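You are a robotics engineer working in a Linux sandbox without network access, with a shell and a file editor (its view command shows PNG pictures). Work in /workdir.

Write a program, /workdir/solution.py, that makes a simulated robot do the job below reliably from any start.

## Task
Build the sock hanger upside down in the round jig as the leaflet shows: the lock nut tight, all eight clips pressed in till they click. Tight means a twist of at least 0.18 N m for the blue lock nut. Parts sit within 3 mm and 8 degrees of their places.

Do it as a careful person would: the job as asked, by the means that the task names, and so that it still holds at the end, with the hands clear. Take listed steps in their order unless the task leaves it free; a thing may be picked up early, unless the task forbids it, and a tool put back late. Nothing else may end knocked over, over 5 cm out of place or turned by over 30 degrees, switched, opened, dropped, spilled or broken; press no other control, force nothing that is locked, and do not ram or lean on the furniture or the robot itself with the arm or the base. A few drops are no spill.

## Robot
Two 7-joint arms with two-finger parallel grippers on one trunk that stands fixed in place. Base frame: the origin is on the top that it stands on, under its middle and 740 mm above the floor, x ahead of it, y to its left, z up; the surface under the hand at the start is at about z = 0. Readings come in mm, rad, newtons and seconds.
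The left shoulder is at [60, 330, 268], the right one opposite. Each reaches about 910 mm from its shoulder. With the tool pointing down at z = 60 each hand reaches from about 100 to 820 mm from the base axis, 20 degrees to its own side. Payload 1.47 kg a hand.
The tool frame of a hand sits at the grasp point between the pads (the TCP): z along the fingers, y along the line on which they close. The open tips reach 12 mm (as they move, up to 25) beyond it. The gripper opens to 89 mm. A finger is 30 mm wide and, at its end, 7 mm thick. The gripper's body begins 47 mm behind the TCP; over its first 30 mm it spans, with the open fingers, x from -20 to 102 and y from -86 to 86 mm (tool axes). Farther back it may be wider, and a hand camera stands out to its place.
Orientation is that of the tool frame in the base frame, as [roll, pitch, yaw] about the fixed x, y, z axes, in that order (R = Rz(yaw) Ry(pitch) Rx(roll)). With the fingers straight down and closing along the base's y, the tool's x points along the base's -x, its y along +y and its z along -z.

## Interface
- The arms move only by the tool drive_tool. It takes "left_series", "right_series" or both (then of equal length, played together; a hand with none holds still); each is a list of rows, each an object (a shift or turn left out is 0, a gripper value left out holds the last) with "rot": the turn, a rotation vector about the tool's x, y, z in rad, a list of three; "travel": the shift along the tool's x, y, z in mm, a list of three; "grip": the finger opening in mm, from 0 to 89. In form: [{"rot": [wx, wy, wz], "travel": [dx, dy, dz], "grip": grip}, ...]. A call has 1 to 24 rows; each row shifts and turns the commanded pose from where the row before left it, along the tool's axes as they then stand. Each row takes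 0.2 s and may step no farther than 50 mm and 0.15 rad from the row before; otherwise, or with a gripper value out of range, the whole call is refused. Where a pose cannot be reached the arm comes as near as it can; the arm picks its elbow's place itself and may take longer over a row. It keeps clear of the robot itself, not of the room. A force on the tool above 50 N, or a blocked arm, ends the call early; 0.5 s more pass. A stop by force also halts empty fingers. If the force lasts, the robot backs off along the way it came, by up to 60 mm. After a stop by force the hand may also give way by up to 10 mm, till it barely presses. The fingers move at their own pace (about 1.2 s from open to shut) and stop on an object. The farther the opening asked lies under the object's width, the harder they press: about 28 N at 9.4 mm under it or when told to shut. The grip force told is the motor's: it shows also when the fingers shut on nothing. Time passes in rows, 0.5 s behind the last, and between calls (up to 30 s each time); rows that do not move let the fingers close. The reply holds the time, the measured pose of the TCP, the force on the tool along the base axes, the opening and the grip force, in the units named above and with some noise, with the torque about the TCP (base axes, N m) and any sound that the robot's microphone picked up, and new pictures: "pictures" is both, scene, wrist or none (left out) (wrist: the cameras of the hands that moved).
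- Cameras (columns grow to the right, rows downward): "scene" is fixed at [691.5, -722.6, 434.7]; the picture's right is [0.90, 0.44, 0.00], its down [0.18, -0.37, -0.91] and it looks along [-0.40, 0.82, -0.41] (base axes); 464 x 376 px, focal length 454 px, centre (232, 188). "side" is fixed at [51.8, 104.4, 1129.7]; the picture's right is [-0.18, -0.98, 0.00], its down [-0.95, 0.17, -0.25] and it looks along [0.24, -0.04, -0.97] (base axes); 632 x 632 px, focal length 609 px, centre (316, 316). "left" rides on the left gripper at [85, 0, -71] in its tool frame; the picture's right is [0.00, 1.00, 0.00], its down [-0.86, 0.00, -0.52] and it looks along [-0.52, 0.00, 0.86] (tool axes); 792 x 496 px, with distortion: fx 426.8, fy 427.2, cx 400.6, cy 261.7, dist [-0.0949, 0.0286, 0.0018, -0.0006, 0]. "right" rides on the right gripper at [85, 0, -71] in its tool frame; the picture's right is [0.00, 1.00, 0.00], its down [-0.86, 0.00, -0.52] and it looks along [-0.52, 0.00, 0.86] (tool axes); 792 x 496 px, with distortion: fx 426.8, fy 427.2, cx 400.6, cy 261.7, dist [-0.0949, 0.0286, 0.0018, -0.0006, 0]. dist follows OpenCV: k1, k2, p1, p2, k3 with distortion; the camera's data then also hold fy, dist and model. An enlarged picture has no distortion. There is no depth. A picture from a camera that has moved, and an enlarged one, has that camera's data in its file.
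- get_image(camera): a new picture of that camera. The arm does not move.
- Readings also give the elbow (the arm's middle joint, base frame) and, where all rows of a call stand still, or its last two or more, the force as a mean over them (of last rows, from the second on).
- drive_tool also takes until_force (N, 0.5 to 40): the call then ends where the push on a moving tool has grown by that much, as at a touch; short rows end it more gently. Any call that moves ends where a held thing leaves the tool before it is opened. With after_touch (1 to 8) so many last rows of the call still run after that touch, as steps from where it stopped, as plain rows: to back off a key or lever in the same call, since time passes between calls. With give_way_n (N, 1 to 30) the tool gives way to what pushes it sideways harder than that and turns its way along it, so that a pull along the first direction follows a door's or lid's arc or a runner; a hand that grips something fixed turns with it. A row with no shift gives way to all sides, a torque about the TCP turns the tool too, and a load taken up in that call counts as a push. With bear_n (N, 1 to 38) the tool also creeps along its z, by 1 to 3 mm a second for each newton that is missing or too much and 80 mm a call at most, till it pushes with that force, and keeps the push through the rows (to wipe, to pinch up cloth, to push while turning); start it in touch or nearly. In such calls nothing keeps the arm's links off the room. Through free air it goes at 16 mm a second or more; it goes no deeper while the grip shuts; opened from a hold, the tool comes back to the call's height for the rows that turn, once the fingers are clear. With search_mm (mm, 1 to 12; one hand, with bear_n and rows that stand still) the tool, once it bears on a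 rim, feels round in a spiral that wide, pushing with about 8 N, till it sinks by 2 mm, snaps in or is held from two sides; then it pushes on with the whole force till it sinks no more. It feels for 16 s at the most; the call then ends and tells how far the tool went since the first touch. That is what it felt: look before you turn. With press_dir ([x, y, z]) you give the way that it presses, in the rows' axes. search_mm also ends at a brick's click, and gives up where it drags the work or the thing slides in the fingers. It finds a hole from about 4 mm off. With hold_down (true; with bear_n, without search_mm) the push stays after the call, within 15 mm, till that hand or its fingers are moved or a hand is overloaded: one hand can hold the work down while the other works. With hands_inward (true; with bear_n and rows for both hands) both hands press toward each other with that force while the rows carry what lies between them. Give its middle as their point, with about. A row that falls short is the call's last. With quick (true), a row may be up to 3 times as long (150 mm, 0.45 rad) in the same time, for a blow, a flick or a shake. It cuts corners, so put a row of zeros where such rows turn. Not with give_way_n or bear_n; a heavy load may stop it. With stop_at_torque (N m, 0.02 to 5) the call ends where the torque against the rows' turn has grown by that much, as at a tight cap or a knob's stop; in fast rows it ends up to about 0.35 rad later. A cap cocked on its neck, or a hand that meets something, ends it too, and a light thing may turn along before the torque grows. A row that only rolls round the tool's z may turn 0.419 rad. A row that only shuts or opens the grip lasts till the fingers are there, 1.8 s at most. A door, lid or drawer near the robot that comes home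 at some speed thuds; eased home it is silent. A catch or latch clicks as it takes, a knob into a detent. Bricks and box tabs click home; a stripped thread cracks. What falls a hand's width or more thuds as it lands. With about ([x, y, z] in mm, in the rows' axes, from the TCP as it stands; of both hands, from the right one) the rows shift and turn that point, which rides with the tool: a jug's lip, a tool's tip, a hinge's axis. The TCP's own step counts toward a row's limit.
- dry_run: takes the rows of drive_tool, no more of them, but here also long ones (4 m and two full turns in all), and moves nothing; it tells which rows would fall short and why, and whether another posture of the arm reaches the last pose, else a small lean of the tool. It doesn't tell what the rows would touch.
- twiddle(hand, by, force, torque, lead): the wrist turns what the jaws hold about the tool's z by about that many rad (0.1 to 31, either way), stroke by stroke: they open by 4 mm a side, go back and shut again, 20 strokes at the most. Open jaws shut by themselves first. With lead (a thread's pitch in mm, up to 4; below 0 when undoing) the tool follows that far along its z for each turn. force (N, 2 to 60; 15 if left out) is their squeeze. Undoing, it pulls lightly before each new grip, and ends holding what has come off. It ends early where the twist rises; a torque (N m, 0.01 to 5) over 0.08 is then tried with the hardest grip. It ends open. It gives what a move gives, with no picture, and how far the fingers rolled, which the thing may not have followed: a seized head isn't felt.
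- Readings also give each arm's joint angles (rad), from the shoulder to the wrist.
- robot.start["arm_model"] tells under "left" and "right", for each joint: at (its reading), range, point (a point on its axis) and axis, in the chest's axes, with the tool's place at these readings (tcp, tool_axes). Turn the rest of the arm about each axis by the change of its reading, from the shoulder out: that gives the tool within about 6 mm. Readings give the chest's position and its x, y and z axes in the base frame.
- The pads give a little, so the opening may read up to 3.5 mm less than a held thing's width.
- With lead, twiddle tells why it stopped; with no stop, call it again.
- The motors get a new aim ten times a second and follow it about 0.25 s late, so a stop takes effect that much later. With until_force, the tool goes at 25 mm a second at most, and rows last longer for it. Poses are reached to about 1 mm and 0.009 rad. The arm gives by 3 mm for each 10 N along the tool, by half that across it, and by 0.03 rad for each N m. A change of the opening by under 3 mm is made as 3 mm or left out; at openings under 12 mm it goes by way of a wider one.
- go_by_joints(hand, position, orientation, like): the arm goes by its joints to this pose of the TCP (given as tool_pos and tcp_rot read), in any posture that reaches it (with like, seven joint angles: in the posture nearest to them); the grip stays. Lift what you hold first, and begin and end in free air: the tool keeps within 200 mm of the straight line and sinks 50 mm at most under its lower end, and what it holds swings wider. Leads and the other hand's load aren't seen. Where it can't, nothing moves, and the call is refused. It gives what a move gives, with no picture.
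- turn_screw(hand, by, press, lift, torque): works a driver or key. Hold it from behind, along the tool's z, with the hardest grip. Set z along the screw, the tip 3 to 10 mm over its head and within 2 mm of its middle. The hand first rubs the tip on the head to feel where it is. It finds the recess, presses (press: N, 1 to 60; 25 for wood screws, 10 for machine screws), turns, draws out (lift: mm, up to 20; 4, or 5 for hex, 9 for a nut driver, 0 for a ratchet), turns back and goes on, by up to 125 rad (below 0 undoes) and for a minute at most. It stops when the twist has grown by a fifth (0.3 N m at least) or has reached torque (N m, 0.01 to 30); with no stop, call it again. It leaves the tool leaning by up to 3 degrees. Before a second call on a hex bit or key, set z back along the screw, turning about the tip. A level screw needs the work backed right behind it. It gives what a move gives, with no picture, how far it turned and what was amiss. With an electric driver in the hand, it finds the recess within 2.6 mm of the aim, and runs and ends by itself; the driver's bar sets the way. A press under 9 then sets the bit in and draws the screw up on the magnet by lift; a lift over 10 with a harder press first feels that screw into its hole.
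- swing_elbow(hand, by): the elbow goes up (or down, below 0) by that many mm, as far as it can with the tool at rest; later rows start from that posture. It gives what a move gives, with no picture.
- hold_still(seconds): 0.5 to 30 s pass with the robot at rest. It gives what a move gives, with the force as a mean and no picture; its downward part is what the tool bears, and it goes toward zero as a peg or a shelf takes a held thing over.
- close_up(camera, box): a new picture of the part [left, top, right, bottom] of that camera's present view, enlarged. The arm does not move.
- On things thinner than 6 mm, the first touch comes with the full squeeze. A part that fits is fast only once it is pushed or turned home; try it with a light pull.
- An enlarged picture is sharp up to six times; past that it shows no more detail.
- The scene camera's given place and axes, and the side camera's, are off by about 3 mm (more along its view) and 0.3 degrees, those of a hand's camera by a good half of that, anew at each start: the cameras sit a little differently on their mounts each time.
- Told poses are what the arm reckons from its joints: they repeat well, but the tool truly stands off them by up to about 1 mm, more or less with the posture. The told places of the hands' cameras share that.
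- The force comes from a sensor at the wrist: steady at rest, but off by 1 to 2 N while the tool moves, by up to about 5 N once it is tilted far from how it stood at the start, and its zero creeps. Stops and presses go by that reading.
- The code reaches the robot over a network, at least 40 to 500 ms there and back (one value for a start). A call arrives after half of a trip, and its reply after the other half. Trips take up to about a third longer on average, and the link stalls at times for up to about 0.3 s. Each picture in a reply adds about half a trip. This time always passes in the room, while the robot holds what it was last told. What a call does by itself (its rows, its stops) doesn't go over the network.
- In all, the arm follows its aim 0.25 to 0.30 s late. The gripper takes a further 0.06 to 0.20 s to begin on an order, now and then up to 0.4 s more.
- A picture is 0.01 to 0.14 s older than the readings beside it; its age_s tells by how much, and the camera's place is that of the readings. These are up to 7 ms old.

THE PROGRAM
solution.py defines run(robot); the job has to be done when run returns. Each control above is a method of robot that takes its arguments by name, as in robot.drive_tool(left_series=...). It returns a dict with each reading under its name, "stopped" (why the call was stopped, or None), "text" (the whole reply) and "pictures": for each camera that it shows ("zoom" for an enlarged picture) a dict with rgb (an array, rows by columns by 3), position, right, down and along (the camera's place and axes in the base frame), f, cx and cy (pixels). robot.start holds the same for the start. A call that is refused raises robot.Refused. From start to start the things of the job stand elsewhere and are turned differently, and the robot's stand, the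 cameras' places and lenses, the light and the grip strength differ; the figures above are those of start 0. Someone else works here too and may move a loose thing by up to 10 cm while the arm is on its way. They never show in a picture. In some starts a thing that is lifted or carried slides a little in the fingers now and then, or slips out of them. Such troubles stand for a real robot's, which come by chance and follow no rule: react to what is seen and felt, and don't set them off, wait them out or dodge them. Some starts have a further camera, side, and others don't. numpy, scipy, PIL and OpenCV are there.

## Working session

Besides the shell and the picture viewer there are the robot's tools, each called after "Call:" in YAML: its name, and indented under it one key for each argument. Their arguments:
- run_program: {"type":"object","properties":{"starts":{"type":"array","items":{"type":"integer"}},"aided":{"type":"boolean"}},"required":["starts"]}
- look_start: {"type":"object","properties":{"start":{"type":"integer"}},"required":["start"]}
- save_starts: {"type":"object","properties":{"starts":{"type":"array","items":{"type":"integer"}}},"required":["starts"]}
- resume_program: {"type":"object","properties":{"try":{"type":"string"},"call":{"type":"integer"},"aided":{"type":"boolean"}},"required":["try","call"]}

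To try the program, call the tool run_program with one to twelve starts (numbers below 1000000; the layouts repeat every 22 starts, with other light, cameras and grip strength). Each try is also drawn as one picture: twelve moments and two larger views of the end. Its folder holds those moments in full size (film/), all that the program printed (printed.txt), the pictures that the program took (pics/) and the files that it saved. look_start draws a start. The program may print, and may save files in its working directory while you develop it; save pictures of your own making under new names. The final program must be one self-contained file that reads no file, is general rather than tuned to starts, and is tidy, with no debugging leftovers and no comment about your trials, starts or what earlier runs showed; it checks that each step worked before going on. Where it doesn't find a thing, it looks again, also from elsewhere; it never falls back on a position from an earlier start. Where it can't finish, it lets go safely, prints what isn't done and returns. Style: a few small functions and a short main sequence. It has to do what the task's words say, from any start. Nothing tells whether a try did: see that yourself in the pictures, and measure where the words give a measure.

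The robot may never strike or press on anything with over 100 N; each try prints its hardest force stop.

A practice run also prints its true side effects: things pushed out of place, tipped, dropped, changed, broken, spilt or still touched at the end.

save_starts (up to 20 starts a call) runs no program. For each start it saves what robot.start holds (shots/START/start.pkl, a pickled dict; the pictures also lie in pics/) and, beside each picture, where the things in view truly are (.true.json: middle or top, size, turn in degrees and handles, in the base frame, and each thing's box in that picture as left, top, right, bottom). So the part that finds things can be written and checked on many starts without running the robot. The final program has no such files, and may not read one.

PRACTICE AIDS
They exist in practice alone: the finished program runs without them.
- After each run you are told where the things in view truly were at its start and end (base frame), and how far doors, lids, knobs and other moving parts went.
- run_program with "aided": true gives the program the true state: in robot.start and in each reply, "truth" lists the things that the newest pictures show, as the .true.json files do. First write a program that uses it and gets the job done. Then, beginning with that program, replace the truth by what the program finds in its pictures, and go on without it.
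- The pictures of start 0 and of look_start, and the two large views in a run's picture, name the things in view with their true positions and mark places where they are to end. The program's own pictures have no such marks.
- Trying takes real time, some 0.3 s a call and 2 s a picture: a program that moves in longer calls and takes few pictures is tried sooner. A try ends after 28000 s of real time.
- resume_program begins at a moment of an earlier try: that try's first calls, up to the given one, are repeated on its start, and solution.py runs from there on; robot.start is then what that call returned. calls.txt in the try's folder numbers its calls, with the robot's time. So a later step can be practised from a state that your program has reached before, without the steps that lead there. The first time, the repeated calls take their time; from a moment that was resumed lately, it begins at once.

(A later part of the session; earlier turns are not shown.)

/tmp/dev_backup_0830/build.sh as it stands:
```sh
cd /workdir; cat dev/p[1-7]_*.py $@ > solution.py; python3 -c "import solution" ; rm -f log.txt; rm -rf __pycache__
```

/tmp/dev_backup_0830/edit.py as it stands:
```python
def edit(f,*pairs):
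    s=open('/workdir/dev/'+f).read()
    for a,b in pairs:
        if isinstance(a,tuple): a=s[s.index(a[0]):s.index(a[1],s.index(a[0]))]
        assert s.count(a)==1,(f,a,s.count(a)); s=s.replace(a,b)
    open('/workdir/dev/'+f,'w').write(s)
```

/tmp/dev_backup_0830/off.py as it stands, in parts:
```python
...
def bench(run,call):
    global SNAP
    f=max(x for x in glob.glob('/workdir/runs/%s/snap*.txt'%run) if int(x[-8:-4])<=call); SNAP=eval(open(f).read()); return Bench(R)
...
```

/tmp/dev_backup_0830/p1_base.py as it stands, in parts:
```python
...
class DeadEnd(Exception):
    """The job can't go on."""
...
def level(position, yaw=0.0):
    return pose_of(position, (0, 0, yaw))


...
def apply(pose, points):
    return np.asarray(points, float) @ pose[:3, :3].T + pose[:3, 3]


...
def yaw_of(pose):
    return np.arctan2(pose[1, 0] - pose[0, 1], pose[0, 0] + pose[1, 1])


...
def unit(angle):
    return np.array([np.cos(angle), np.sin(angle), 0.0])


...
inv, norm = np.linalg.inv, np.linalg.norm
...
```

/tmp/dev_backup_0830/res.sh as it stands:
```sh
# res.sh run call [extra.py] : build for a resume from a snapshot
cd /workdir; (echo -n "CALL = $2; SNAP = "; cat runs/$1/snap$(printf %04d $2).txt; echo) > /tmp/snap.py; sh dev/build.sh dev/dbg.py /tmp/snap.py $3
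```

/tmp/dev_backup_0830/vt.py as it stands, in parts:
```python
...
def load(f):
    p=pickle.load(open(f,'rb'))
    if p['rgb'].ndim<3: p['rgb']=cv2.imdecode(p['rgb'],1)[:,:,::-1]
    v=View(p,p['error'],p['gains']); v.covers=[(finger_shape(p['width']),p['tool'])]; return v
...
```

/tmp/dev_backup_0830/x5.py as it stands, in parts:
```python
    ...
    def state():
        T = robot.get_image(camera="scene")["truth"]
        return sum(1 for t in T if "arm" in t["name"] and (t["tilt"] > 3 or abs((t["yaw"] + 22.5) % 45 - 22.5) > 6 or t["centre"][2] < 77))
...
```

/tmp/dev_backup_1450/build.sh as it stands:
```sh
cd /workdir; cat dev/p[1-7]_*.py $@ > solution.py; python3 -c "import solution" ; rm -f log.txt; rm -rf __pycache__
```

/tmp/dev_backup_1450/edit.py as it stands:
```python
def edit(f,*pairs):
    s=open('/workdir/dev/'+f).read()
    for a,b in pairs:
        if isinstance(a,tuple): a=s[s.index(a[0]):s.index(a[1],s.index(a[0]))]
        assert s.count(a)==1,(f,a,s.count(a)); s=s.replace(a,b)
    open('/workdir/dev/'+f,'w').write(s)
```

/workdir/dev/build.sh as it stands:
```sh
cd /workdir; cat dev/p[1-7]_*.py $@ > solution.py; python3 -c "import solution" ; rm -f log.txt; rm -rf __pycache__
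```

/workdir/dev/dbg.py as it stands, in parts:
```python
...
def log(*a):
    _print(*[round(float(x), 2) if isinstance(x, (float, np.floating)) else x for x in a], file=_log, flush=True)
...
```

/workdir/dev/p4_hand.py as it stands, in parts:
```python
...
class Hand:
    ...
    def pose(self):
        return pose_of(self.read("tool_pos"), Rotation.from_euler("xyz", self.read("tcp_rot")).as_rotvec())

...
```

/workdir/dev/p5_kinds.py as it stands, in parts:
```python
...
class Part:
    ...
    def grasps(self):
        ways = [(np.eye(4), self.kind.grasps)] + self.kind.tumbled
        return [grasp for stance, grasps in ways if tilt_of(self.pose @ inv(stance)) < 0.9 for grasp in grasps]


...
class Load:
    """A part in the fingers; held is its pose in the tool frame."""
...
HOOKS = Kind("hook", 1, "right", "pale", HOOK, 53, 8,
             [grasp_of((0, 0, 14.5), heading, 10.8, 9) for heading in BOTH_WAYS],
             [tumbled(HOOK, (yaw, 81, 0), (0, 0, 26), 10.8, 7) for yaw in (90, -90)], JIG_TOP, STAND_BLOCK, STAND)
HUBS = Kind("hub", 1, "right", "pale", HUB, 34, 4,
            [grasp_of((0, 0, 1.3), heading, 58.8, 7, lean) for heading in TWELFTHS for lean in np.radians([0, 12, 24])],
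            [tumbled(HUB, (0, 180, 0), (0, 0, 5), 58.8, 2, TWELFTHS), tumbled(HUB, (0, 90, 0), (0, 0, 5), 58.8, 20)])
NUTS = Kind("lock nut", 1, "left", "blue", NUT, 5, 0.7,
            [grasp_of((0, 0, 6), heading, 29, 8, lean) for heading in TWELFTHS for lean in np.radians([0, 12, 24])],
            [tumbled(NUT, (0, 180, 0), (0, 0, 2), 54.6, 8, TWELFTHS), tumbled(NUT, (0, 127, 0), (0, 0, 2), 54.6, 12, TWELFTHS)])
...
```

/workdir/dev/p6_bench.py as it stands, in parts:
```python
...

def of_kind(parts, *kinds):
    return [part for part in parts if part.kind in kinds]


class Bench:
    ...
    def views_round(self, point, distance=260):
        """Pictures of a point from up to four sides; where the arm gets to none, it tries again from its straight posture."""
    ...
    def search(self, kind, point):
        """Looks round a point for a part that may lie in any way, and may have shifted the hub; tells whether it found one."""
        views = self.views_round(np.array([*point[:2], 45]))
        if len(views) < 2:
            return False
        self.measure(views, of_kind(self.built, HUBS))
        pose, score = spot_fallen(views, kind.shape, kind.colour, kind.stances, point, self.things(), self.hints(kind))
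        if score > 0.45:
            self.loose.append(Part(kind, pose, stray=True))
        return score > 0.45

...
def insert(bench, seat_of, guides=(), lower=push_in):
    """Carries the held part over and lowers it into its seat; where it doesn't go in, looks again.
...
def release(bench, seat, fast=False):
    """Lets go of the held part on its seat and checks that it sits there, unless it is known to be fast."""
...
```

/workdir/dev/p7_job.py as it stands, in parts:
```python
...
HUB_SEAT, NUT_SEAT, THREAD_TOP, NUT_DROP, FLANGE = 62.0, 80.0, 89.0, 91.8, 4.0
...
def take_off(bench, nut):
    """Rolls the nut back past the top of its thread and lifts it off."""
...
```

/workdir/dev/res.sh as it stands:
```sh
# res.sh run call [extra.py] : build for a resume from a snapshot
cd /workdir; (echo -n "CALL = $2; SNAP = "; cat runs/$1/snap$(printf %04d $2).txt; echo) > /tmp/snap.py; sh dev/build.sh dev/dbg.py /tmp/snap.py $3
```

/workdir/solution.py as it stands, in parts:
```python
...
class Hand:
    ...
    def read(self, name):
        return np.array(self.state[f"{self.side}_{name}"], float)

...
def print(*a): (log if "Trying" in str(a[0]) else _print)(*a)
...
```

View /tmp/a.png

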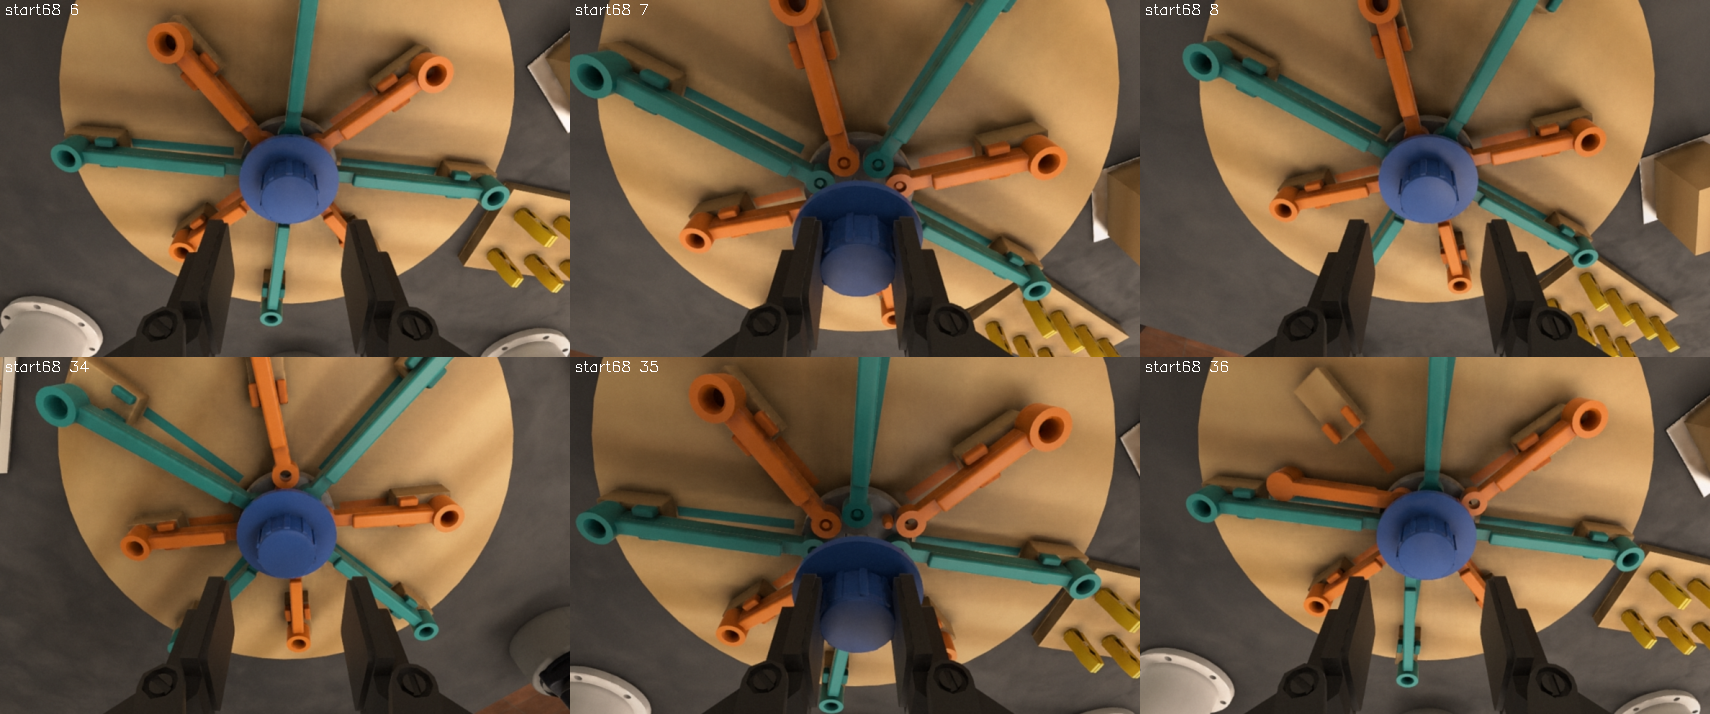

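```bash
cd /workdir; cat > dev/pop5.py <<'E'
CALL, SETBACKS, POPS = 314, 100, 7
_p = {"pops": 0}
def PRELUDE(b):
    nut, = of_kind(b.loose, NUTS); b.loose.remove(nut); b.hand.load = Load(NUTS, NUTS.grasps[0], inv(NUTS.grasps[0].tool))
    hook, = of_kind(b.built, HOOKS); hub, = of_kind(b.built, HUBS); hook.pose[:2, 3] = hub.pose[:2, 3]
    hard_set(b)
def hard_set(bench):
    hand = bench.hand; hook, = of_kind(bench.built, HOOKS)
    yaw = yaw_of(inv(hand.jig) @ hand.pose @ hand.load.held); err = 1.0 * unit(_rng.uniform(0, 7))[:2]
    NUTS.entry, NUTS.proud = 17, 13.5
    insert(bench, lambda: level((*(hook.pose[:2, 3] + err), NUT_SEAT), yaw))
    NUTS.entry, NUTS.proud = 5, 0.7
    release(bench, level((*hook.pose[:2, 3], THREAD_TOP), yaw), fast=True)
def popped(hand, tag):
    T = hand.state.get("truth", []); T = T if isinstance(T, list) else sum(T.values(), [])
    T = [t for t in T if " arm" in t["name"]]; arms = [apply(inv(hand.jig), t["centre"]) for t in T]
    off = [min(norm(a - (r * unit(k * np.pi / 4) + (0, 0, 79.5))) for k, r in enumerate((75.3, 57.3) * 4)) for a in arms]
    log("CYCLE", tag, len(arms), [(t["name"][:4], t["centre"], t["yaw"], t["tilt"]) for t, o in zip(T, off) if o > 4.5])
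    return max(off) > 4.5
_lock = lock
def lock(bench, nut):
    hand = bench.hand; hook, = of_kind(bench.built, HOOKS); hub, = of_kind(bench.built, HUBS)
    if _p["pops"] >= POPS: raise DeadEnd("test over")
    tag = "REAL SET" if _p["pops"] else "first"
    while not popped(hand, tag):
        take_off(bench, nut); tag = "hard"
        hub.pose[:2, 3] = hook.pose[:2, 3] = (0.5 * nut.pose[0, 3], nut.pose[1, 3])
        hard_set(bench); nut, = of_kind(bench.built, NUTS)
    _p["pops"] += 1
    _lock(bench, nut)
def run_down(b, n): log("MISSED POP"); return False
E
sh dev/res.sh 054_start68 296 dev/pop5.py
```

```text
(no output)
```

Call:
resume_program:
  try: "054_start68"
  call: 314
  aided: true

```text
start 68: the program did not end by itself; ended at 26533 s after 15810 calls; force stops 0; side effects: sh lock is still touched; picture: runs/063_start68/film.png
truly, at the start (base frame, mm): white hanger hook middle [440.0, -180.0, 50.0], turned -126.0 degrees; grey pinned hub middle [431.0, -286.0, 9.0], turned -91.0 degrees; long teal arm middle [205.0, 314.0, 8.0], turned -129.0 degrees; short orange arm middle [164.0, 453.0, 8.0], turned -95.0 degrees; long teal arm middle [188.0, 161.0, 8.0], turned -63.0 degrees; short orange arm middle [293.0, 470.0, 8.0], turned -86.0 degrees; long teal arm middle [291.0, 294.0, 8.0], turned -97.0 degrees; short orange arm middle [447.0, 444.0, 8.0], turned -95.0 degrees; long teal arm middle [377.0, 239.0, 8.0], turned -85.0 degrees; short orange arm middle [494.0, 386.0, 8.0], turned -106.0 degrees; yellow swivel clip middle [262.0, -173.0, 31.0], turned -95.0 degrees; yellow swivel clip middle [257.0, -219.0, 31.0], turned -95.0 degrees; yellow swivel clip middle [253.0, -265.0, 31.0], turned -95.0 degrees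; yellow swivel clip middle [249.0, -310.0, 31.0], turned -95.0 degrees; yellow swivel clip middle [311.0, -178.0, 31.0], turned -95.0 degrees; yellow swivel clip middle [307.0, -223.0, 31.0], turned -95.0 degrees
truly, at the end (base frame, mm): grey pinned hub middle [365.0, 50.0, 71.0], turned 94.0 degrees; long teal arm middle [365.0, 126.0, 80.0], turned 89.0 degrees; short orange arm middle [325.0, 9.0, 80.0], turned -137.0 degrees; long teal arm middle [365.0, -25.0, 80.0], turned -91.0 degrees; short orange arm middle [405.0, 91.0, 80.0], turned 44.0 degrees; long teal arm middle [290.0, 50.0, 80.0], turned 179.0 degrees; short orange arm middle [324.0, 91.0, 80.0], turned 133.0 degrees; long teal arm middle [440.0, 51.0, 80.0], turned -1.0 degrees; short orange arm middle [406.0, 10.0, 80.0], turned -46.0 degrees; yellow swivel clip middle [262.0, -173.0, 31.0], turned -95.0 degrees; yellow swivel clip middle [257.0, -219.0, 31.0], turned -95.0 degrees; yellow swivel clip middle [253.0, -265.0, 31.0], turned -95.0 degrees; yellow swivel clip middle [249.0, -310.0, 31.0], turned -95.0 degrees; yellow swivel clip middle [311.0, -178.0, 31.0], turned -95.0 degrees; yellow swivel clip middle [307.0, -223.0, 31.0], turned -95.0 degrees; yellow swivel clip middle [303.0, -269.0, 31.0], turned -95.0 degrees
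```

```bash
cd /workdir; grep "CYCLE\|TROUBLE\|Error\|SEARCH\|MISSED\|BUILT.*arm\|LAID\|DROP" runs/063_start68/log.txt | grep -v "SEARCH.*NUT\|hard 8 \[\]" | cut -c1-170; awk '/until_force.: 2}/{n++} /^height/{if(n) printf "%d:%s ", n, $2; n=0}' runs/063_start68/log.txt; grep -c "CYCLE hard" runs/063_start68/log.txt
```

```text
CYCLE first 8 []
CYCLE hard 8 [('shor', [408.0, 94.0, 83.0], 41.0, 5)]
TROUBLE the lock nut had to come off again
LAID [360.  360.   10.5] lean 0
SEARCH v027 4 orange [405.25  89.7   79.48] score 0.79 at [409.41  95.93  82.86] tilt 5 cpu 1.6
BUILT orange arm [15.95 -13.24 72.00 | -0.00 -0.01 -47.36]
CYCLE REAL SET 8 []
CYCLE hard 8 [('shor', [412.0, 92.0, 82.0], 53.0, 20)]
TROUBLE the lock nut had to come off again
LAID [360.  360.   10.5] lean 0
SEARCH v113 4 orange [404.88  89.73  79.48] score 0.76 at [410.91  95.64  79.33] tilt 0 cpu 1.47
BUILT orange arm [14.57 -13.15 72.00 | -0.00 -0.01 -46.51]
CYCLE REAL SET 8 []
CYCLE hard 8 [('shor', [407.0, 94.0, 83.0], 40.0, 5)]
TROUBLE the lock nut had to come off again
LAID [360.  360.   10.5] lean 0
SEARCH v216 4 orange [405.47  91.38  79.48] score 0.79 at [407.6   94.6   83.07] tilt 5 cpu 1.94
BUILT orange arm [17.07 -14.64 72.00 | -0.00 -0.00 -47.28]
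CYCLE REAL SET 8 []
1:0.13 1:-0.7 1:0.23 1:0.62 1:2.82 1:-0.58 771
```

```bash
cd /workdir; grep "^height" runs/063_start68/log.txt | awk '{b=int($2); c[b]++} END{for(k in c) printf "%s:%s ", k, c[k]; print ""}'; awk '/^height/{h=$2} /CYCLE hard/{n++; if($0 !~ /\[\]/) print n, h}' runs/063_start68/log.txt; for r in runs/049_* runs/054_* runs/048_*; do echo -n "$(basename $r):$(tail -1 $r/calls.txt | awk '{print $2}') "; done; echo
grep -B12 "^height 2.82" runs/063_start68/log.txt | cut -c1-170
python3 - <<'E'
exec(open('/workdir/dev/edit.py').read())
edit('p6_bench.py',
('''def of_kind(parts, *kinds):''','''LAST_SEARCH_S = 3300


def of_kind(parts, *kinds):'''),
('''        views = self.views_round(np.array([*point[:2], 45]))
''','''        if self.hand.state["time_s"] > LAST_SEARCH_S:
            raise DeadEnd(f"the search for the {kind.name} takes too long")
        views = self.views_round(np.array([*point[:2], 45]))
'''))
E
sh dev/build.sh; python3 -m pyflakes solution.py 2>/dev/null; wc -l solution.py; grep -n "while " solution.py
```

```text
0:5 2:1 8:659 9:75 12:23 13:15 
8 8.37
41 8.63
82 8.6
049_start73:1510.7 049_start76:1331.2 049_start78:1413.2 049_start79:1222.9 049_start81:1296.1 049_start83:1310.8 054_start66:1263.2 054_start67:1754.9 054_start68:975.3 054_start69:1331.1 054_start71:1304.5 054_start72:1585.4 054_start74:1399.4 054_start77:1595.5 048_start29:3332.4 048_start32:3311.4 048_start35:3419.6 048_start37:2193.4 048_start39:2893.8 048_start53:3449.0 
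SEARCH v216 4 orange [405.47  91.38  79.48] score 0.79 at [407.6   94.6   83.07] tilt 5 cpu 1.94
plan orange arm [408.  95.  83.] 1 lean 13 -> 8 cpu 1.18
  . l 3744.7 drive 7 {'until_force': 4} [401.   88.7 104.8] F [0.2 0.6 0. ] T [-0.09  0.03  0.04] w 17.6 J3 -1.6 
  . l 3746.4 drive 1 {} [400.9  88.8 104.5] F [ 0.6  0.3 -0.1] T [-0.04  0.08  0.03] w 8.0 J3 -1.6 
  . l 3747.9 drive 4 {'until_force': 12} [400.2  88.9 122. ] F [ 0.1  0.2 -0.3] T [-0.03  0.02  0.03] w 8.0 J3 -1.6 
look v220 left 3751.8 [396.8  84.2 119.8] hd -137 J [ 2.2 -0.7 -1.6  2.3 -0.7  1.  -1.3]
   fit measure_load orange 0.89 n56 d [-0.81 -0.26 -0.01 | 0.00 -0.02 0.24]
   fit measure_load orange 0.89 n55 d [-0.79 -0.25 -0.12 | 0.01 -0.54 0.20]
   fit measure JIG 1.00 n82 d [0.01 -0.22 -0.00 | 0.00 -0.00 -0.04]
   fit measure HUB 0.62 n57 d [-0.08 -0.16 -0.00 | 0.00 -0.00 0.29]
   over [-0.4  -0.08  9.3 ] [ 0.2  -0.11 -0.11]
  . l 3760.4 drive 24 {'until_force': 2} [398.   85.  103.2] F [ 0.1  1.  -0.2] T [-0.07  0.06  0.05] w 8.0 J3 -1.6 stopped in row 18 (left hand): TOUCH
height 2.82
1692 solution.py
207:    """The whole hook, and the head that shows while it hangs in a slot."""
490:        while 0.35 * area < blob.sum() < 6 * area:
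1116:        while self.lost:
1516:    while nut.pose[2, 3] > NUT_SEAT - 5:
1533:    while len(twists) < 18 and twists[-1] < FULL_TWIST:
1542:    while nut.pose[2, 3] < THREAD_TOP + LEAD / 2:
1637:            while next_kind(bench):
```

```bash
cd /workdir; sh dev/build.sh; wc -l solution.py; python -c "import solution; print('ok')"; ls runs | tail -5; nproc
```

```text
1692 solution.py
ok
059_start68
060_start68
061_start68
062_start68
063_start68
2
```

Call:
run_program:
  starts: [20,21,84,85,86,87]
  aided: false

```text
start 20: the program ran to its end; ended at 1463 s after 823 calls; force stops 0; side effects: none; picture: runs/064_start20/film.png
truly, at the start (base frame, mm): white hanger hook middle [341.0, -141.0, 50.0], turned -120.0 degrees; grey pinned hub middle [250.0, -268.0, 9.0], turned -91.0 degrees; long teal arm middle [73.0, 211.0, 8.0], turned -62.0 degrees; short orange arm middle [105.0, 440.0, 8.0], turned -127.0 degrees; long teal arm middle [159.0, 262.0, 8.0], turned -106.0 degrees; short orange arm middle [170.0, 409.0, 8.0], turned -92.0 degrees; long teal arm middle [221.0, 282.0, 8.0], turned -102.0 degrees; short orange arm middle [348.0, 430.0, 8.0], turned -57.0 degrees; long teal arm middle [357.0, 264.0, 8.0], turned -119.0 degrees; short orange arm middle [235.0, 445.0, 8.0], turned -68.0 degrees; yellow swivel clip middle [60.0, -117.0, 31.0], turned -62.0 degrees; yellow swivel clip middle [82.0, -158.0, 31.0], turned -62.0 degrees; yellow swivel clip middle [103.0, -199.0, 31.0], turned -62.0 degrees; yellow swivel clip middle [125.0, -239.0, 31.0], turned -62.0 degrees; yellow swivel clip middle [105.0, -94.0, 31.0], turned -62.0 degrees; yellow swivel clip middle [126.0, -135.0, 31.0], turned -62.0 degrees
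truly, at the end (base frame, mm): white hanger hook middle [265.0, 50.0, 50.0], turned -91.0 degrees; grey pinned hub middle [265.0, 51.0, 71.0], turned -91.0 degrees; long teal arm middle [189.0, 51.0, 80.0], turned -179.0 degrees; short orange arm middle [306.0, 92.0, 80.0], turned 45.0 degrees; long teal arm middle [265.0, -25.0, 80.0], turned -89.0 degrees; short orange arm middle [224.0, 92.0, 80.0], turned 136.0 degrees; long teal arm middle [340.0, 50.0, 80.0], turned 0.0 degrees; short orange arm middle [305.0, 10.0, 80.0], turned -45.0 degrees; long teal arm middle [265.0, 126.0, 80.0], turned 90.0 degrees; short orange arm middle [224.0, 10.0, 80.0], turned -134.0 degrees; yellow swivel clip middle [266.0, -77.0, 102.0], turned 88.0 degrees; yellow swivel clip middle [330.0, -14.0, 102.0], turned -46.0 degrees; yellow swivel clip middle [199.0, 116.0, 102.0], turned -44.0 degrees; yellow swivel clip middle [330.0, 116.0, 102.0], turned -133.0 degrees; yellow swivel clip middle [137.0, 50.0, 102.0], turned 0.0 degrees; yellow swivel clip middle [265.0, 178.0, 102.0], turned -90.0 degrees
Trying again: the teal arm could not go straight to a seat.
Trying again: the teal arm could not go straight to a seat.
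Trying again: the teal arm slipped out of the fingers.
Trying again: the clip could not go straight to a seat.
The sock hanger is built.

start 21: the program ran to its end; ended at 1292 s after 710 calls; force stops 0; side effects: none; picture: runs/064_start21/film.png
truly, at the start (base frame, mm): white hanger hook middle [460.0, -123.0, 50.0], turned -85.0 degrees; grey pinned hub middle [367.0, -229.0, 9.0], turned -84.0 degrees; long teal arm middle [259.0, 196.0, 8.0], turned -90.0 degrees; short orange arm middle [130.0, 433.0, 8.0], turned -80.0 degrees; long teal arm middle [218.0, 284.0, 8.0], turned -83.0 degrees; short orange arm middle [247.0, 468.0, 8.0], turned -62.0 degrees; long teal arm middle [339.0, 314.0, 8.0], turned -92.0 degrees; short orange arm middle [442.0, 465.0, 8.0], turned -110.0 degrees; long teal arm middle [382.0, 315.0, 8.0], turned -89.0 degrees; short orange arm middle [460.0, 315.0, 8.0], turned -105.0 degrees; yellow swivel clip middle [171.0, -166.0, 31.0], turned -66.0 degrees; yellow swivel clip middle [190.0, -208.0, 31.0], turned -66.0 degrees; yellow swivel clip middle [209.0, -250.0, 31.0], turned -66.0 degrees; yellow swivel clip middle [227.0, -292.0, 31.0], turned -66.0 degrees; yellow swivel clip middle [217.0, -146.0, 31.0], turned -66.0 degrees; yellow swivel clip middle [236.0, -188.0, 31.0], turned -66.0 degrees
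truly, at the end (base frame, mm): white hanger hook middle [365.0, 50.0, 50.0], turned -92.0 degrees; grey pinned hub middle [366.0, 50.0, 71.0], turned -2.0 degrees; long teal arm middle [366.0, 125.0, 80.0], turned 90.0 degrees; short orange arm middle [324.0, 9.0, 80.0], turned -135.0 degrees; long teal arm middle [291.0, 51.0, 80.0], turned -179.0 degrees; short orange arm middle [325.0, 91.0, 80.0], turned 135.0 degrees; long teal arm middle [365.0, -26.0, 80.0], turned -90.0 degrees; short orange arm middle [406.0, 9.0, 80.0], turned -44.0 degrees; long teal arm middle [440.0, 50.0, 80.0], turned 1.0 degrees; short orange arm middle [406.0, 91.0, 80.0], turned 47.0 degrees; yellow swivel clip middle [431.0, -15.0, 102.0], turned -45.0 degrees; yellow swivel clip middle [429.0, 116.0, 102.0], turned -134.0 degrees; yellow swivel clip middle [300.0, -15.0, 102.0], turned 44.0 degrees; yellow swivel clip middle [300.0, 115.0, 102.0], turned -44.0 degrees; yellow swivel clip middle [493.0, 50.0, 102.0], turned 179.0 degrees; yellow swivel clip middle [365.0, -78.0, 102.0], turned 90.0 degrees
Not done: a clip or its arm is out of place.

start 84: the program ran to its end; ended at 1304 s after 704 calls; force stops 0; side effects: none; picture: runs/064_start84/film.png
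truly, at the start (base frame, mm): white hanger hook middle [424.0, -133.0, 50.0], turned -107.0 degrees; grey pinned hub middle [487.0, -242.0, 9.0], turned -127.0 degrees; long teal arm middle [189.0, 295.0, 8.0], turned -126.0 degrees; short orange arm middle [190.0, 423.0, 8.0], turned -108.0 degrees; long teal arm middle [288.0, 298.0, 8.0], turned -81.0 degrees; short orange arm middle [278.0, 428.0, 8.0], turned -108.0 degrees; long teal arm middle [349.0, 261.0, 8.0], turned -89.0 degrees; short orange arm middle [346.0, 465.0, 8.0], turned -92.0 degrees; long teal arm middle [411.0, 239.0, 8.0], turned -100.0 degrees; short orange arm middle [402.0, 421.0, 8.0], turned -91.0 degrees; yellow swivel clip middle [219.0, -208.0, 31.0], turned -76.0 degrees; yellow swivel clip middle [230.0, -252.0, 31.0], turned -76.0 degrees; yellow swivel clip middle [241.0, -297.0, 31.0], turned -76.0 degrees; yellow swivel clip middle [252.0, -342.0, 31.0], turned -76.0 degrees; yellow swivel clip middle [267.0, -196.0, 31.0], turned -76.0 degrees; yellow swivel clip middle [278.0, -240.0, 31.0], turned -76.0 degrees
truly, at the end (base frame, mm): white hanger hook middle [365.0, 49.0, 50.0], turned -89.0 degrees; grey pinned hub middle [364.0, 50.0, 71.0], turned -179.0 degrees; long teal arm middle [365.0, 125.0, 80.0], turned 89.0 degrees; short orange arm middle [405.0, 91.0, 80.0], turned 45.0 degrees; long teal arm middle [289.0, 50.0, 80.0], turned 179.0 degrees; short orange arm middle [324.0, 9.0, 80.0], turned -135.0 degrees; long teal arm middle [365.0, -26.0, 80.0], turned -89.0 degrees; short orange arm middle [324.0, 91.0, 80.0], turned 134.0 degrees; long teal arm middle [439.0, 51.0, 80.0], turned 0.0 degrees; short orange arm middle [406.0, 10.0, 80.0],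 turned -44.0 degrees; yellow swivel clip middle [492.0, 51.0, 102.0], turned -1.0 degrees; yellow swivel clip middle [237.0, 51.0, 102.0], turned 2.0 degrees; yellow swivel clip middle [365.0, 177.0, 102.0], turned -91.0 degrees; yellow swivel clip middle [365.0, -78.0, 102.0], turned -88.0 degrees; yellow swivel clip middle [431.0, -14.0, 102.0], turned 135.0 degrees; yellow swivel clip middle [299.0, -15.0, 102.0], turned -134.0 degrees
The sock hanger is built.

start 85: the program ran to its end; ended at 1609 s after 802 calls; force stops 0; side effects: none; picture: runs/064_start85/film.png
truly, at the start (base frame, mm): white hanger hook middle [508.0, -162.0, 50.0], turned -112.0 degrees; grey pinned hub middle [379.0, -262.0, 9.0], turned -122.0 degrees; long teal arm middle [173.0, 275.0, 8.0], turned -99.0 degrees; short orange arm middle [230.0, 414.0, 8.0], turned -105.0 degrees; long teal arm middle [244.0, 218.0, 8.0], turned -87.0 degrees; short orange arm middle [280.0, 412.0, 8.0], turned -97.0 degrees; long teal arm middle [329.0, 299.0, 8.0], turned -97.0 degrees; short orange arm middle [333.0, 421.0, 8.0], turned -100.0 degrees; long teal arm middle [385.0, 246.0, 8.0], turned -96.0 degrees; short orange arm middle [414.0, 425.0, 8.0], turned -63.0 degrees; yellow swivel clip middle [212.0, -91.0, 31.0], turned -128.0 degrees; yellow swivel clip middle [184.0, -127.0, 31.0], turned -128.0 degrees; yellow swivel clip middle [155.0, -163.0, 31.0], turned -128.0 degrees; yellow swivel clip middle [127.0, -199.0, 31.0], turned -128.0 degrees; yellow swivel clip middle [251.0, -122.0, 31.0], turned -128.0 degrees; yellow swivel clip middle [223.0, -158.0, 31.0], turned -128.0 degrees
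truly, at the end (base frame, mm): white hanger hook middle [365.0, 50.0, 50.0], turned -88.0 degrees; grey pinned hub middle [365.0, 50.0, 71.0], turned -91.0 degrees; long teal arm middle [440.0, 49.0, 80.0], turned 0.0 degrees; short orange arm middle [325.0, 91.0, 80.0], turned 135.0 degrees; long teal arm middle [365.0, 125.0, 80.0], turned 90.0 degrees; short orange arm middle [405.0, 90.0, 80.0], turned 45.0 degrees; long teal arm middle [289.0, 50.0, 80.0], turned 180.0 degrees; short orange arm middle [324.0, 9.0, 80.0], turned -134.0 degrees; long teal arm middle [365.0, -26.0, 80.0], turned -89.0 degrees; short orange arm middle [405.0, 9.0, 80.0], turned -44.0 degrees; yellow swivel clip middle [492.0, 50.0, 102.0], turned 180.0 degrees; yellow swivel clip middle [237.0, 51.0, 102.0], turned 0.0 degrees; yellow swivel clip middle [430.0, -14.0, 102.0], turned 134.0 degrees; yellow swivel clip middle [430.0, 114.0, 102.0], turned -134.0 degrees; yellow swivel clip middle [365.0, -78.0, 102.0], turned -91.0 degrees; yellow swivel clip middle [365.0, 177.0, 102.0], turned -90.0 degrees
Trying again: the teal arm could not go straight to a seat.
Trying again: the teal arm could not go straight to a seat.
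Trying again: the teal arm could not go straight to a seat.
The sock hanger is built.

start 86: the program ran to its end; ended at 1593 s after 893 calls; force stops 0; side effects: none; picture: runs/064_start86/film.png
truly, at the start (base frame, mm): white hanger hook middle [341.0, -141.0, 50.0], turned -120.0 degrees; grey pinned hub middle [250.0, -268.0, 9.0], turned -91.0 degrees; long teal arm middle [73.0, 211.0, 8.0], turned -62.0 degrees; short orange arm middle [105.0, 440.0, 8.0], turned -127.0 degrees; long teal arm middle [159.0, 262.0, 8.0], turned -106.0 degrees; short orange arm middle [170.0, 409.0, 8.0], turned -92.0 degrees; long teal arm middle [221.0, 282.0, 8.0], turned -102.0 degrees; short orange arm middle [348.0, 430.0, 8.0], turned -57.0 degrees; long teal arm middle [357.0, 264.0, 8.0], turned -119.0 degrees; short orange arm middle [235.0, 445.0, 8.0], turned -68.0 degrees; yellow swivel clip middle [60.0, -117.0, 31.0], turned -62.0 degrees; yellow swivel clip middle [82.0, -158.0, 31.0], turned -62.0 degrees; yellow swivel clip middle [103.0, -199.0, 31.0], turned -62.0 degrees; yellow swivel clip middle [125.0, -239.0, 31.0], turned -62.0 degrees; yellow swivel clip middle [105.0, -94.0, 31.0], turned -62.0 degrees; yellow swivel clip middle [126.0, -135.0, 31.0], turned -62.0 degrees
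truly, at the end (base frame, mm): white hanger hook middle [265.0, 50.0, 50.0], turned -92.0 degrees; grey pinned hub middle [265.0, 51.0, 71.0], turned 88.0 degrees; long teal arm middle [340.0, 50.0, 80.0], turned 1.0 degrees; short orange arm middle [224.0, 10.0, 80.0], turned -134.0 degrees; long teal arm middle [264.0, -25.0, 80.0], turned -89.0 degrees; short orange arm middle [225.0, 91.0, 80.0], turned 136.0 degrees; long teal arm middle [190.0, 51.0, 80.0], turned -179.0 degrees; short orange arm middle [305.0, 10.0, 80.0], turned -43.0 degrees; long teal arm middle [265.0, 125.0, 80.0], turned 91.0 degrees; short orange arm middle [305.0, 91.0, 80.0], turned 46.0 degrees; yellow swivel clip middle [265.0, -78.0, 102.0], turned 89.0 degrees; yellow swivel clip middle [330.0, -14.0, 102.0], turned -45.0 degrees; yellow swivel clip middle [200.0, 115.0, 102.0], turned -43.0 degrees; yellow swivel clip middle [200.0, -14.0, 102.0], turned -135.0 degrees; yellow swivel clip middle [137.0, 50.0, 102.0], turned -1.0 degrees; yellow swivel clip middle [393.0, 51.0, 102.0], turned 0.0 degrees
Trying again: the teal arm could not go straight to a seat.
Trying again: the teal arm could not go straight to a seat.
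Trying again: the clip could not go straight to a seat.
The sock hanger is built.

start 87: the program ran to its end; ended at 1487 s after 823 calls; force stops 0; side effects: none; picture: runs/064_start87/film.png
truly, at the start (base frame, mm): white hanger hook middle [460.0, -123.0, 50.0], turned -85.0 degrees; grey pinned hub middle [367.0, -229.0, 9.0], turned -84.0 degrees; long teal arm middle [259.0, 197.0, 8.0], turned -89.0 degrees; short orange arm middle [130.0, 433.0, 8.0], turned -80.0 degrees; long teal arm middle [218.0, 284.0, 8.0], turned -83.0 degrees; short orange arm middle [247.0, 468.0, 8.0], turned -62.0 degrees; long teal arm middle [339.0, 314.0, 8.0], turned -92.0 degrees; short orange arm middle [442.0, 465.0, 8.0], turned -110.0 degrees; long teal arm middle [382.0, 315.0, 8.0], turned -89.0 degrees; short orange arm middle [460.0, 316.0, 8.0], turned -105.0 degrees; yellow swivel clip middle [171.0, -166.0, 31.0], turned -66.0 degrees; yellow swivel clip middle [190.0, -208.0, 31.0], turned -66.0 degrees; yellow swivel clip middle [209.0, -250.0, 31.0], turned -66.0 degrees; yellow swivel clip middle [227.0, -292.0, 31.0], turned -66.0 degrees; yellow swivel clip middle [217.0, -146.0, 31.0], turned -66.0 degrees; yellow swivel clip middle [236.0, -188.0, 31.0], turned -66.0 degrees
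truly, at the end (base frame, mm): white hanger hook middle [365.0, 50.0, 50.0], turned -88.0 degrees; grey pinned hub middle [365.0, 50.0, 71.0], turned 0.0 degrees; long teal arm middle [290.0, 51.0, 80.0], turned -180.0 degrees; short orange arm middle [405.0, 91.0, 80.0], turned 46.0 degrees; long teal arm middle [365.0, 126.0, 79.0], turned 91.0 degrees; short orange arm middle [324.0, 91.0, 80.0], turned 135.0 degrees; long teal arm middle [365.0, -25.0, 80.0], turned -90.0 degrees; short orange arm middle [406.0, 10.0, 80.0], turned -44.0 degrees; long teal arm middle [441.0, 51.0, 80.0], turned 0.0 degrees; short orange arm middle [324.0, 10.0, 80.0], turned -135.0 degrees; yellow swivel clip middle [430.0, -14.0, 102.0], turned -46.0 degrees; yellow swivel clip middle [300.0, -15.0, 102.0], turned -137.0 degrees; yellow swivel clip middle [429.0, 116.0, 102.0], turned -133.0 degrees; yellow swivel clip middle [300.0, 116.0, 102.0], turned -47.0 degrees; yellow swivel clip middle [365.0, -77.0, 102.0], turned -91.0 degrees; yellow swivel clip middle [493.0, 51.0, 102.0], turned -2.0 degrees
Trying again: the lock nut had to come off again.
The sock hanger is built.
```

```bash
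cd /workdir; ls runs/064_start21 runs/064_start21/film; ls runs/064_start21/pics | tail -20; cat runs/064_start21/printed.txt; tail -30 runs/064_start21/calls.txt | cut -c1-220; grep -n "out of place" -B40 -A10 dev/p7_job.py
```

```text
runs/064_start21:
calls.txt
film
film.png
pics
printed.txt
solution.py

runs/064_start21/film:
00_0s.png
01_48s.png
02_84s.png
03_137s.png
04_200s.png
05_310s.png
06_432s.png
07_629s.png
08_743s.png
09_928s.png
10_1086s.png
11_1292s.png
721_right.json
721_right.png
735_right.json
735_right.png
739_right.json
739_right.png
742_right.json
742_right.png
745_right.json
745_right.png
748_right.json
748_right.png
760_right.json
760_right.png
763_right.json
763_right.png
766_right.json
766_right.png
769_right.json
769_right.png
Not done: a clip or its arm is out of place.
681 1245.9 s drive_tool
682 1246.2 s dry_run
683 1248.8 s drive_tool
684 1249.7 s drive_tool
685 1249.9 s dry_run
686 1252.6 s drive_tool
687 1253.5 s drive_tool
688 1255.9 s drive_tool
689 1260.8 s drive_tool
690 1261.9 s drive_tool
691 1263.8 s drive_tool
692 1265.2 s drive_tool
693 1266.5 s drive_tool
694 1268.2 s drive_tool
695 1269.9 s drive_tool
696 1270.0 s dry_run
697 1272.5 s drive_tool
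698 1273.3 s drive_tool
699 1273.6 s dry_run
700 1276.2 s drive_tool
701 1277.1 s drive_tool
702 1277.3 s dry_run
703 1280.0 s drive_tool
704 1280.9 s drive_tool
705 1281.1 s dry_run
706 1283.8 s drive_tool
707 1284.7 s drive_tool
708 1286.4 s drive_tool
709 1291.3 s drive_tool
710 1292.2 s drive_tool
195-    if of_kind(bench.built, NUTS) and not bench.locked:
196-        return lock(bench, *of_kind(bench.built, NUTS))
197-    bench.recover()
198-    bench.use(next_kind(bench).side)
199-    kind = next_kind(bench)
200-    STEPS[kind](bench, kind)
201-
202-
203-def build(bench, refusal):
204-    """Takes step after step till all is fitted, and tries again where one doesn't work."""
205-    for _ in range(SETBACKS):
206-        try:
207-            while next_kind(bench):
208-                advance(bench)
209-            return
210-        except (Trouble, refusal) as trouble:
211-            print(f"Trying again: {trouble}.")
212-    raise DeadEnd("too many steps did not work")
213-
214-
215-def offsets(bench):
216-    """How far the nut and the clips, which hold the arms' two ends, are seen from their places."""
217-    parts = of_kind(bench.built, NUTS) + of_kind(bench.built, CLIPS)
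218-    for part in parts:
219-        part.pose = place_of(part)
220-    scores = bench.measure(bench.views_round(apply(bench.hand.jig, (0, 0, 85)), 280), parts)[1]
221-    return [norm((part.pose - place_of(part))[:2, 3]) if score > 0.45 else np.inf for part, score in zip(parts, scores)]
222-
223-
224-def finish(bench):
225-    """Looks the work over, and slides it by its nut to the middle of the slot if it has drifted; tells what is amiss."""
226-    hand, (nut,), along = bench.use("right"), of_kind(bench.built, NUTS), 0.0
227-    centre, *clips = offsets(bench)
228-    for _ in range(5):
229-        if abs(nut.pose[0, 3]) > 0.6:
230-            along = np.clip(along - 0.6 * nut.pose[0, 3], -4, 4)
231-            grip_nut(bench, nut, along=along)
232-            hand.grip(48)
233-            hand.move(backed(hand.pose, 45), step=10)
234-            centre, *clips = offsets(bench)
235:    return ["the lock nut is out of place"] * int(centre > 3) + ["a clip or its arm is out of place" for clip in clips if clip > 3]
236-
237-
238-def leave(bench, refusal):
239-    """Lets go of what is in hand and takes the hands away."""
240-    for hand in sorted(bench.hands.values(), key=lambda hand: hand is not bench.hand):
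241-        try:
242-            if hand.load:
243-                lay_down(bench)
244-        except (Trouble, DeadEnd, refusal):
245-            hand.load = None
```

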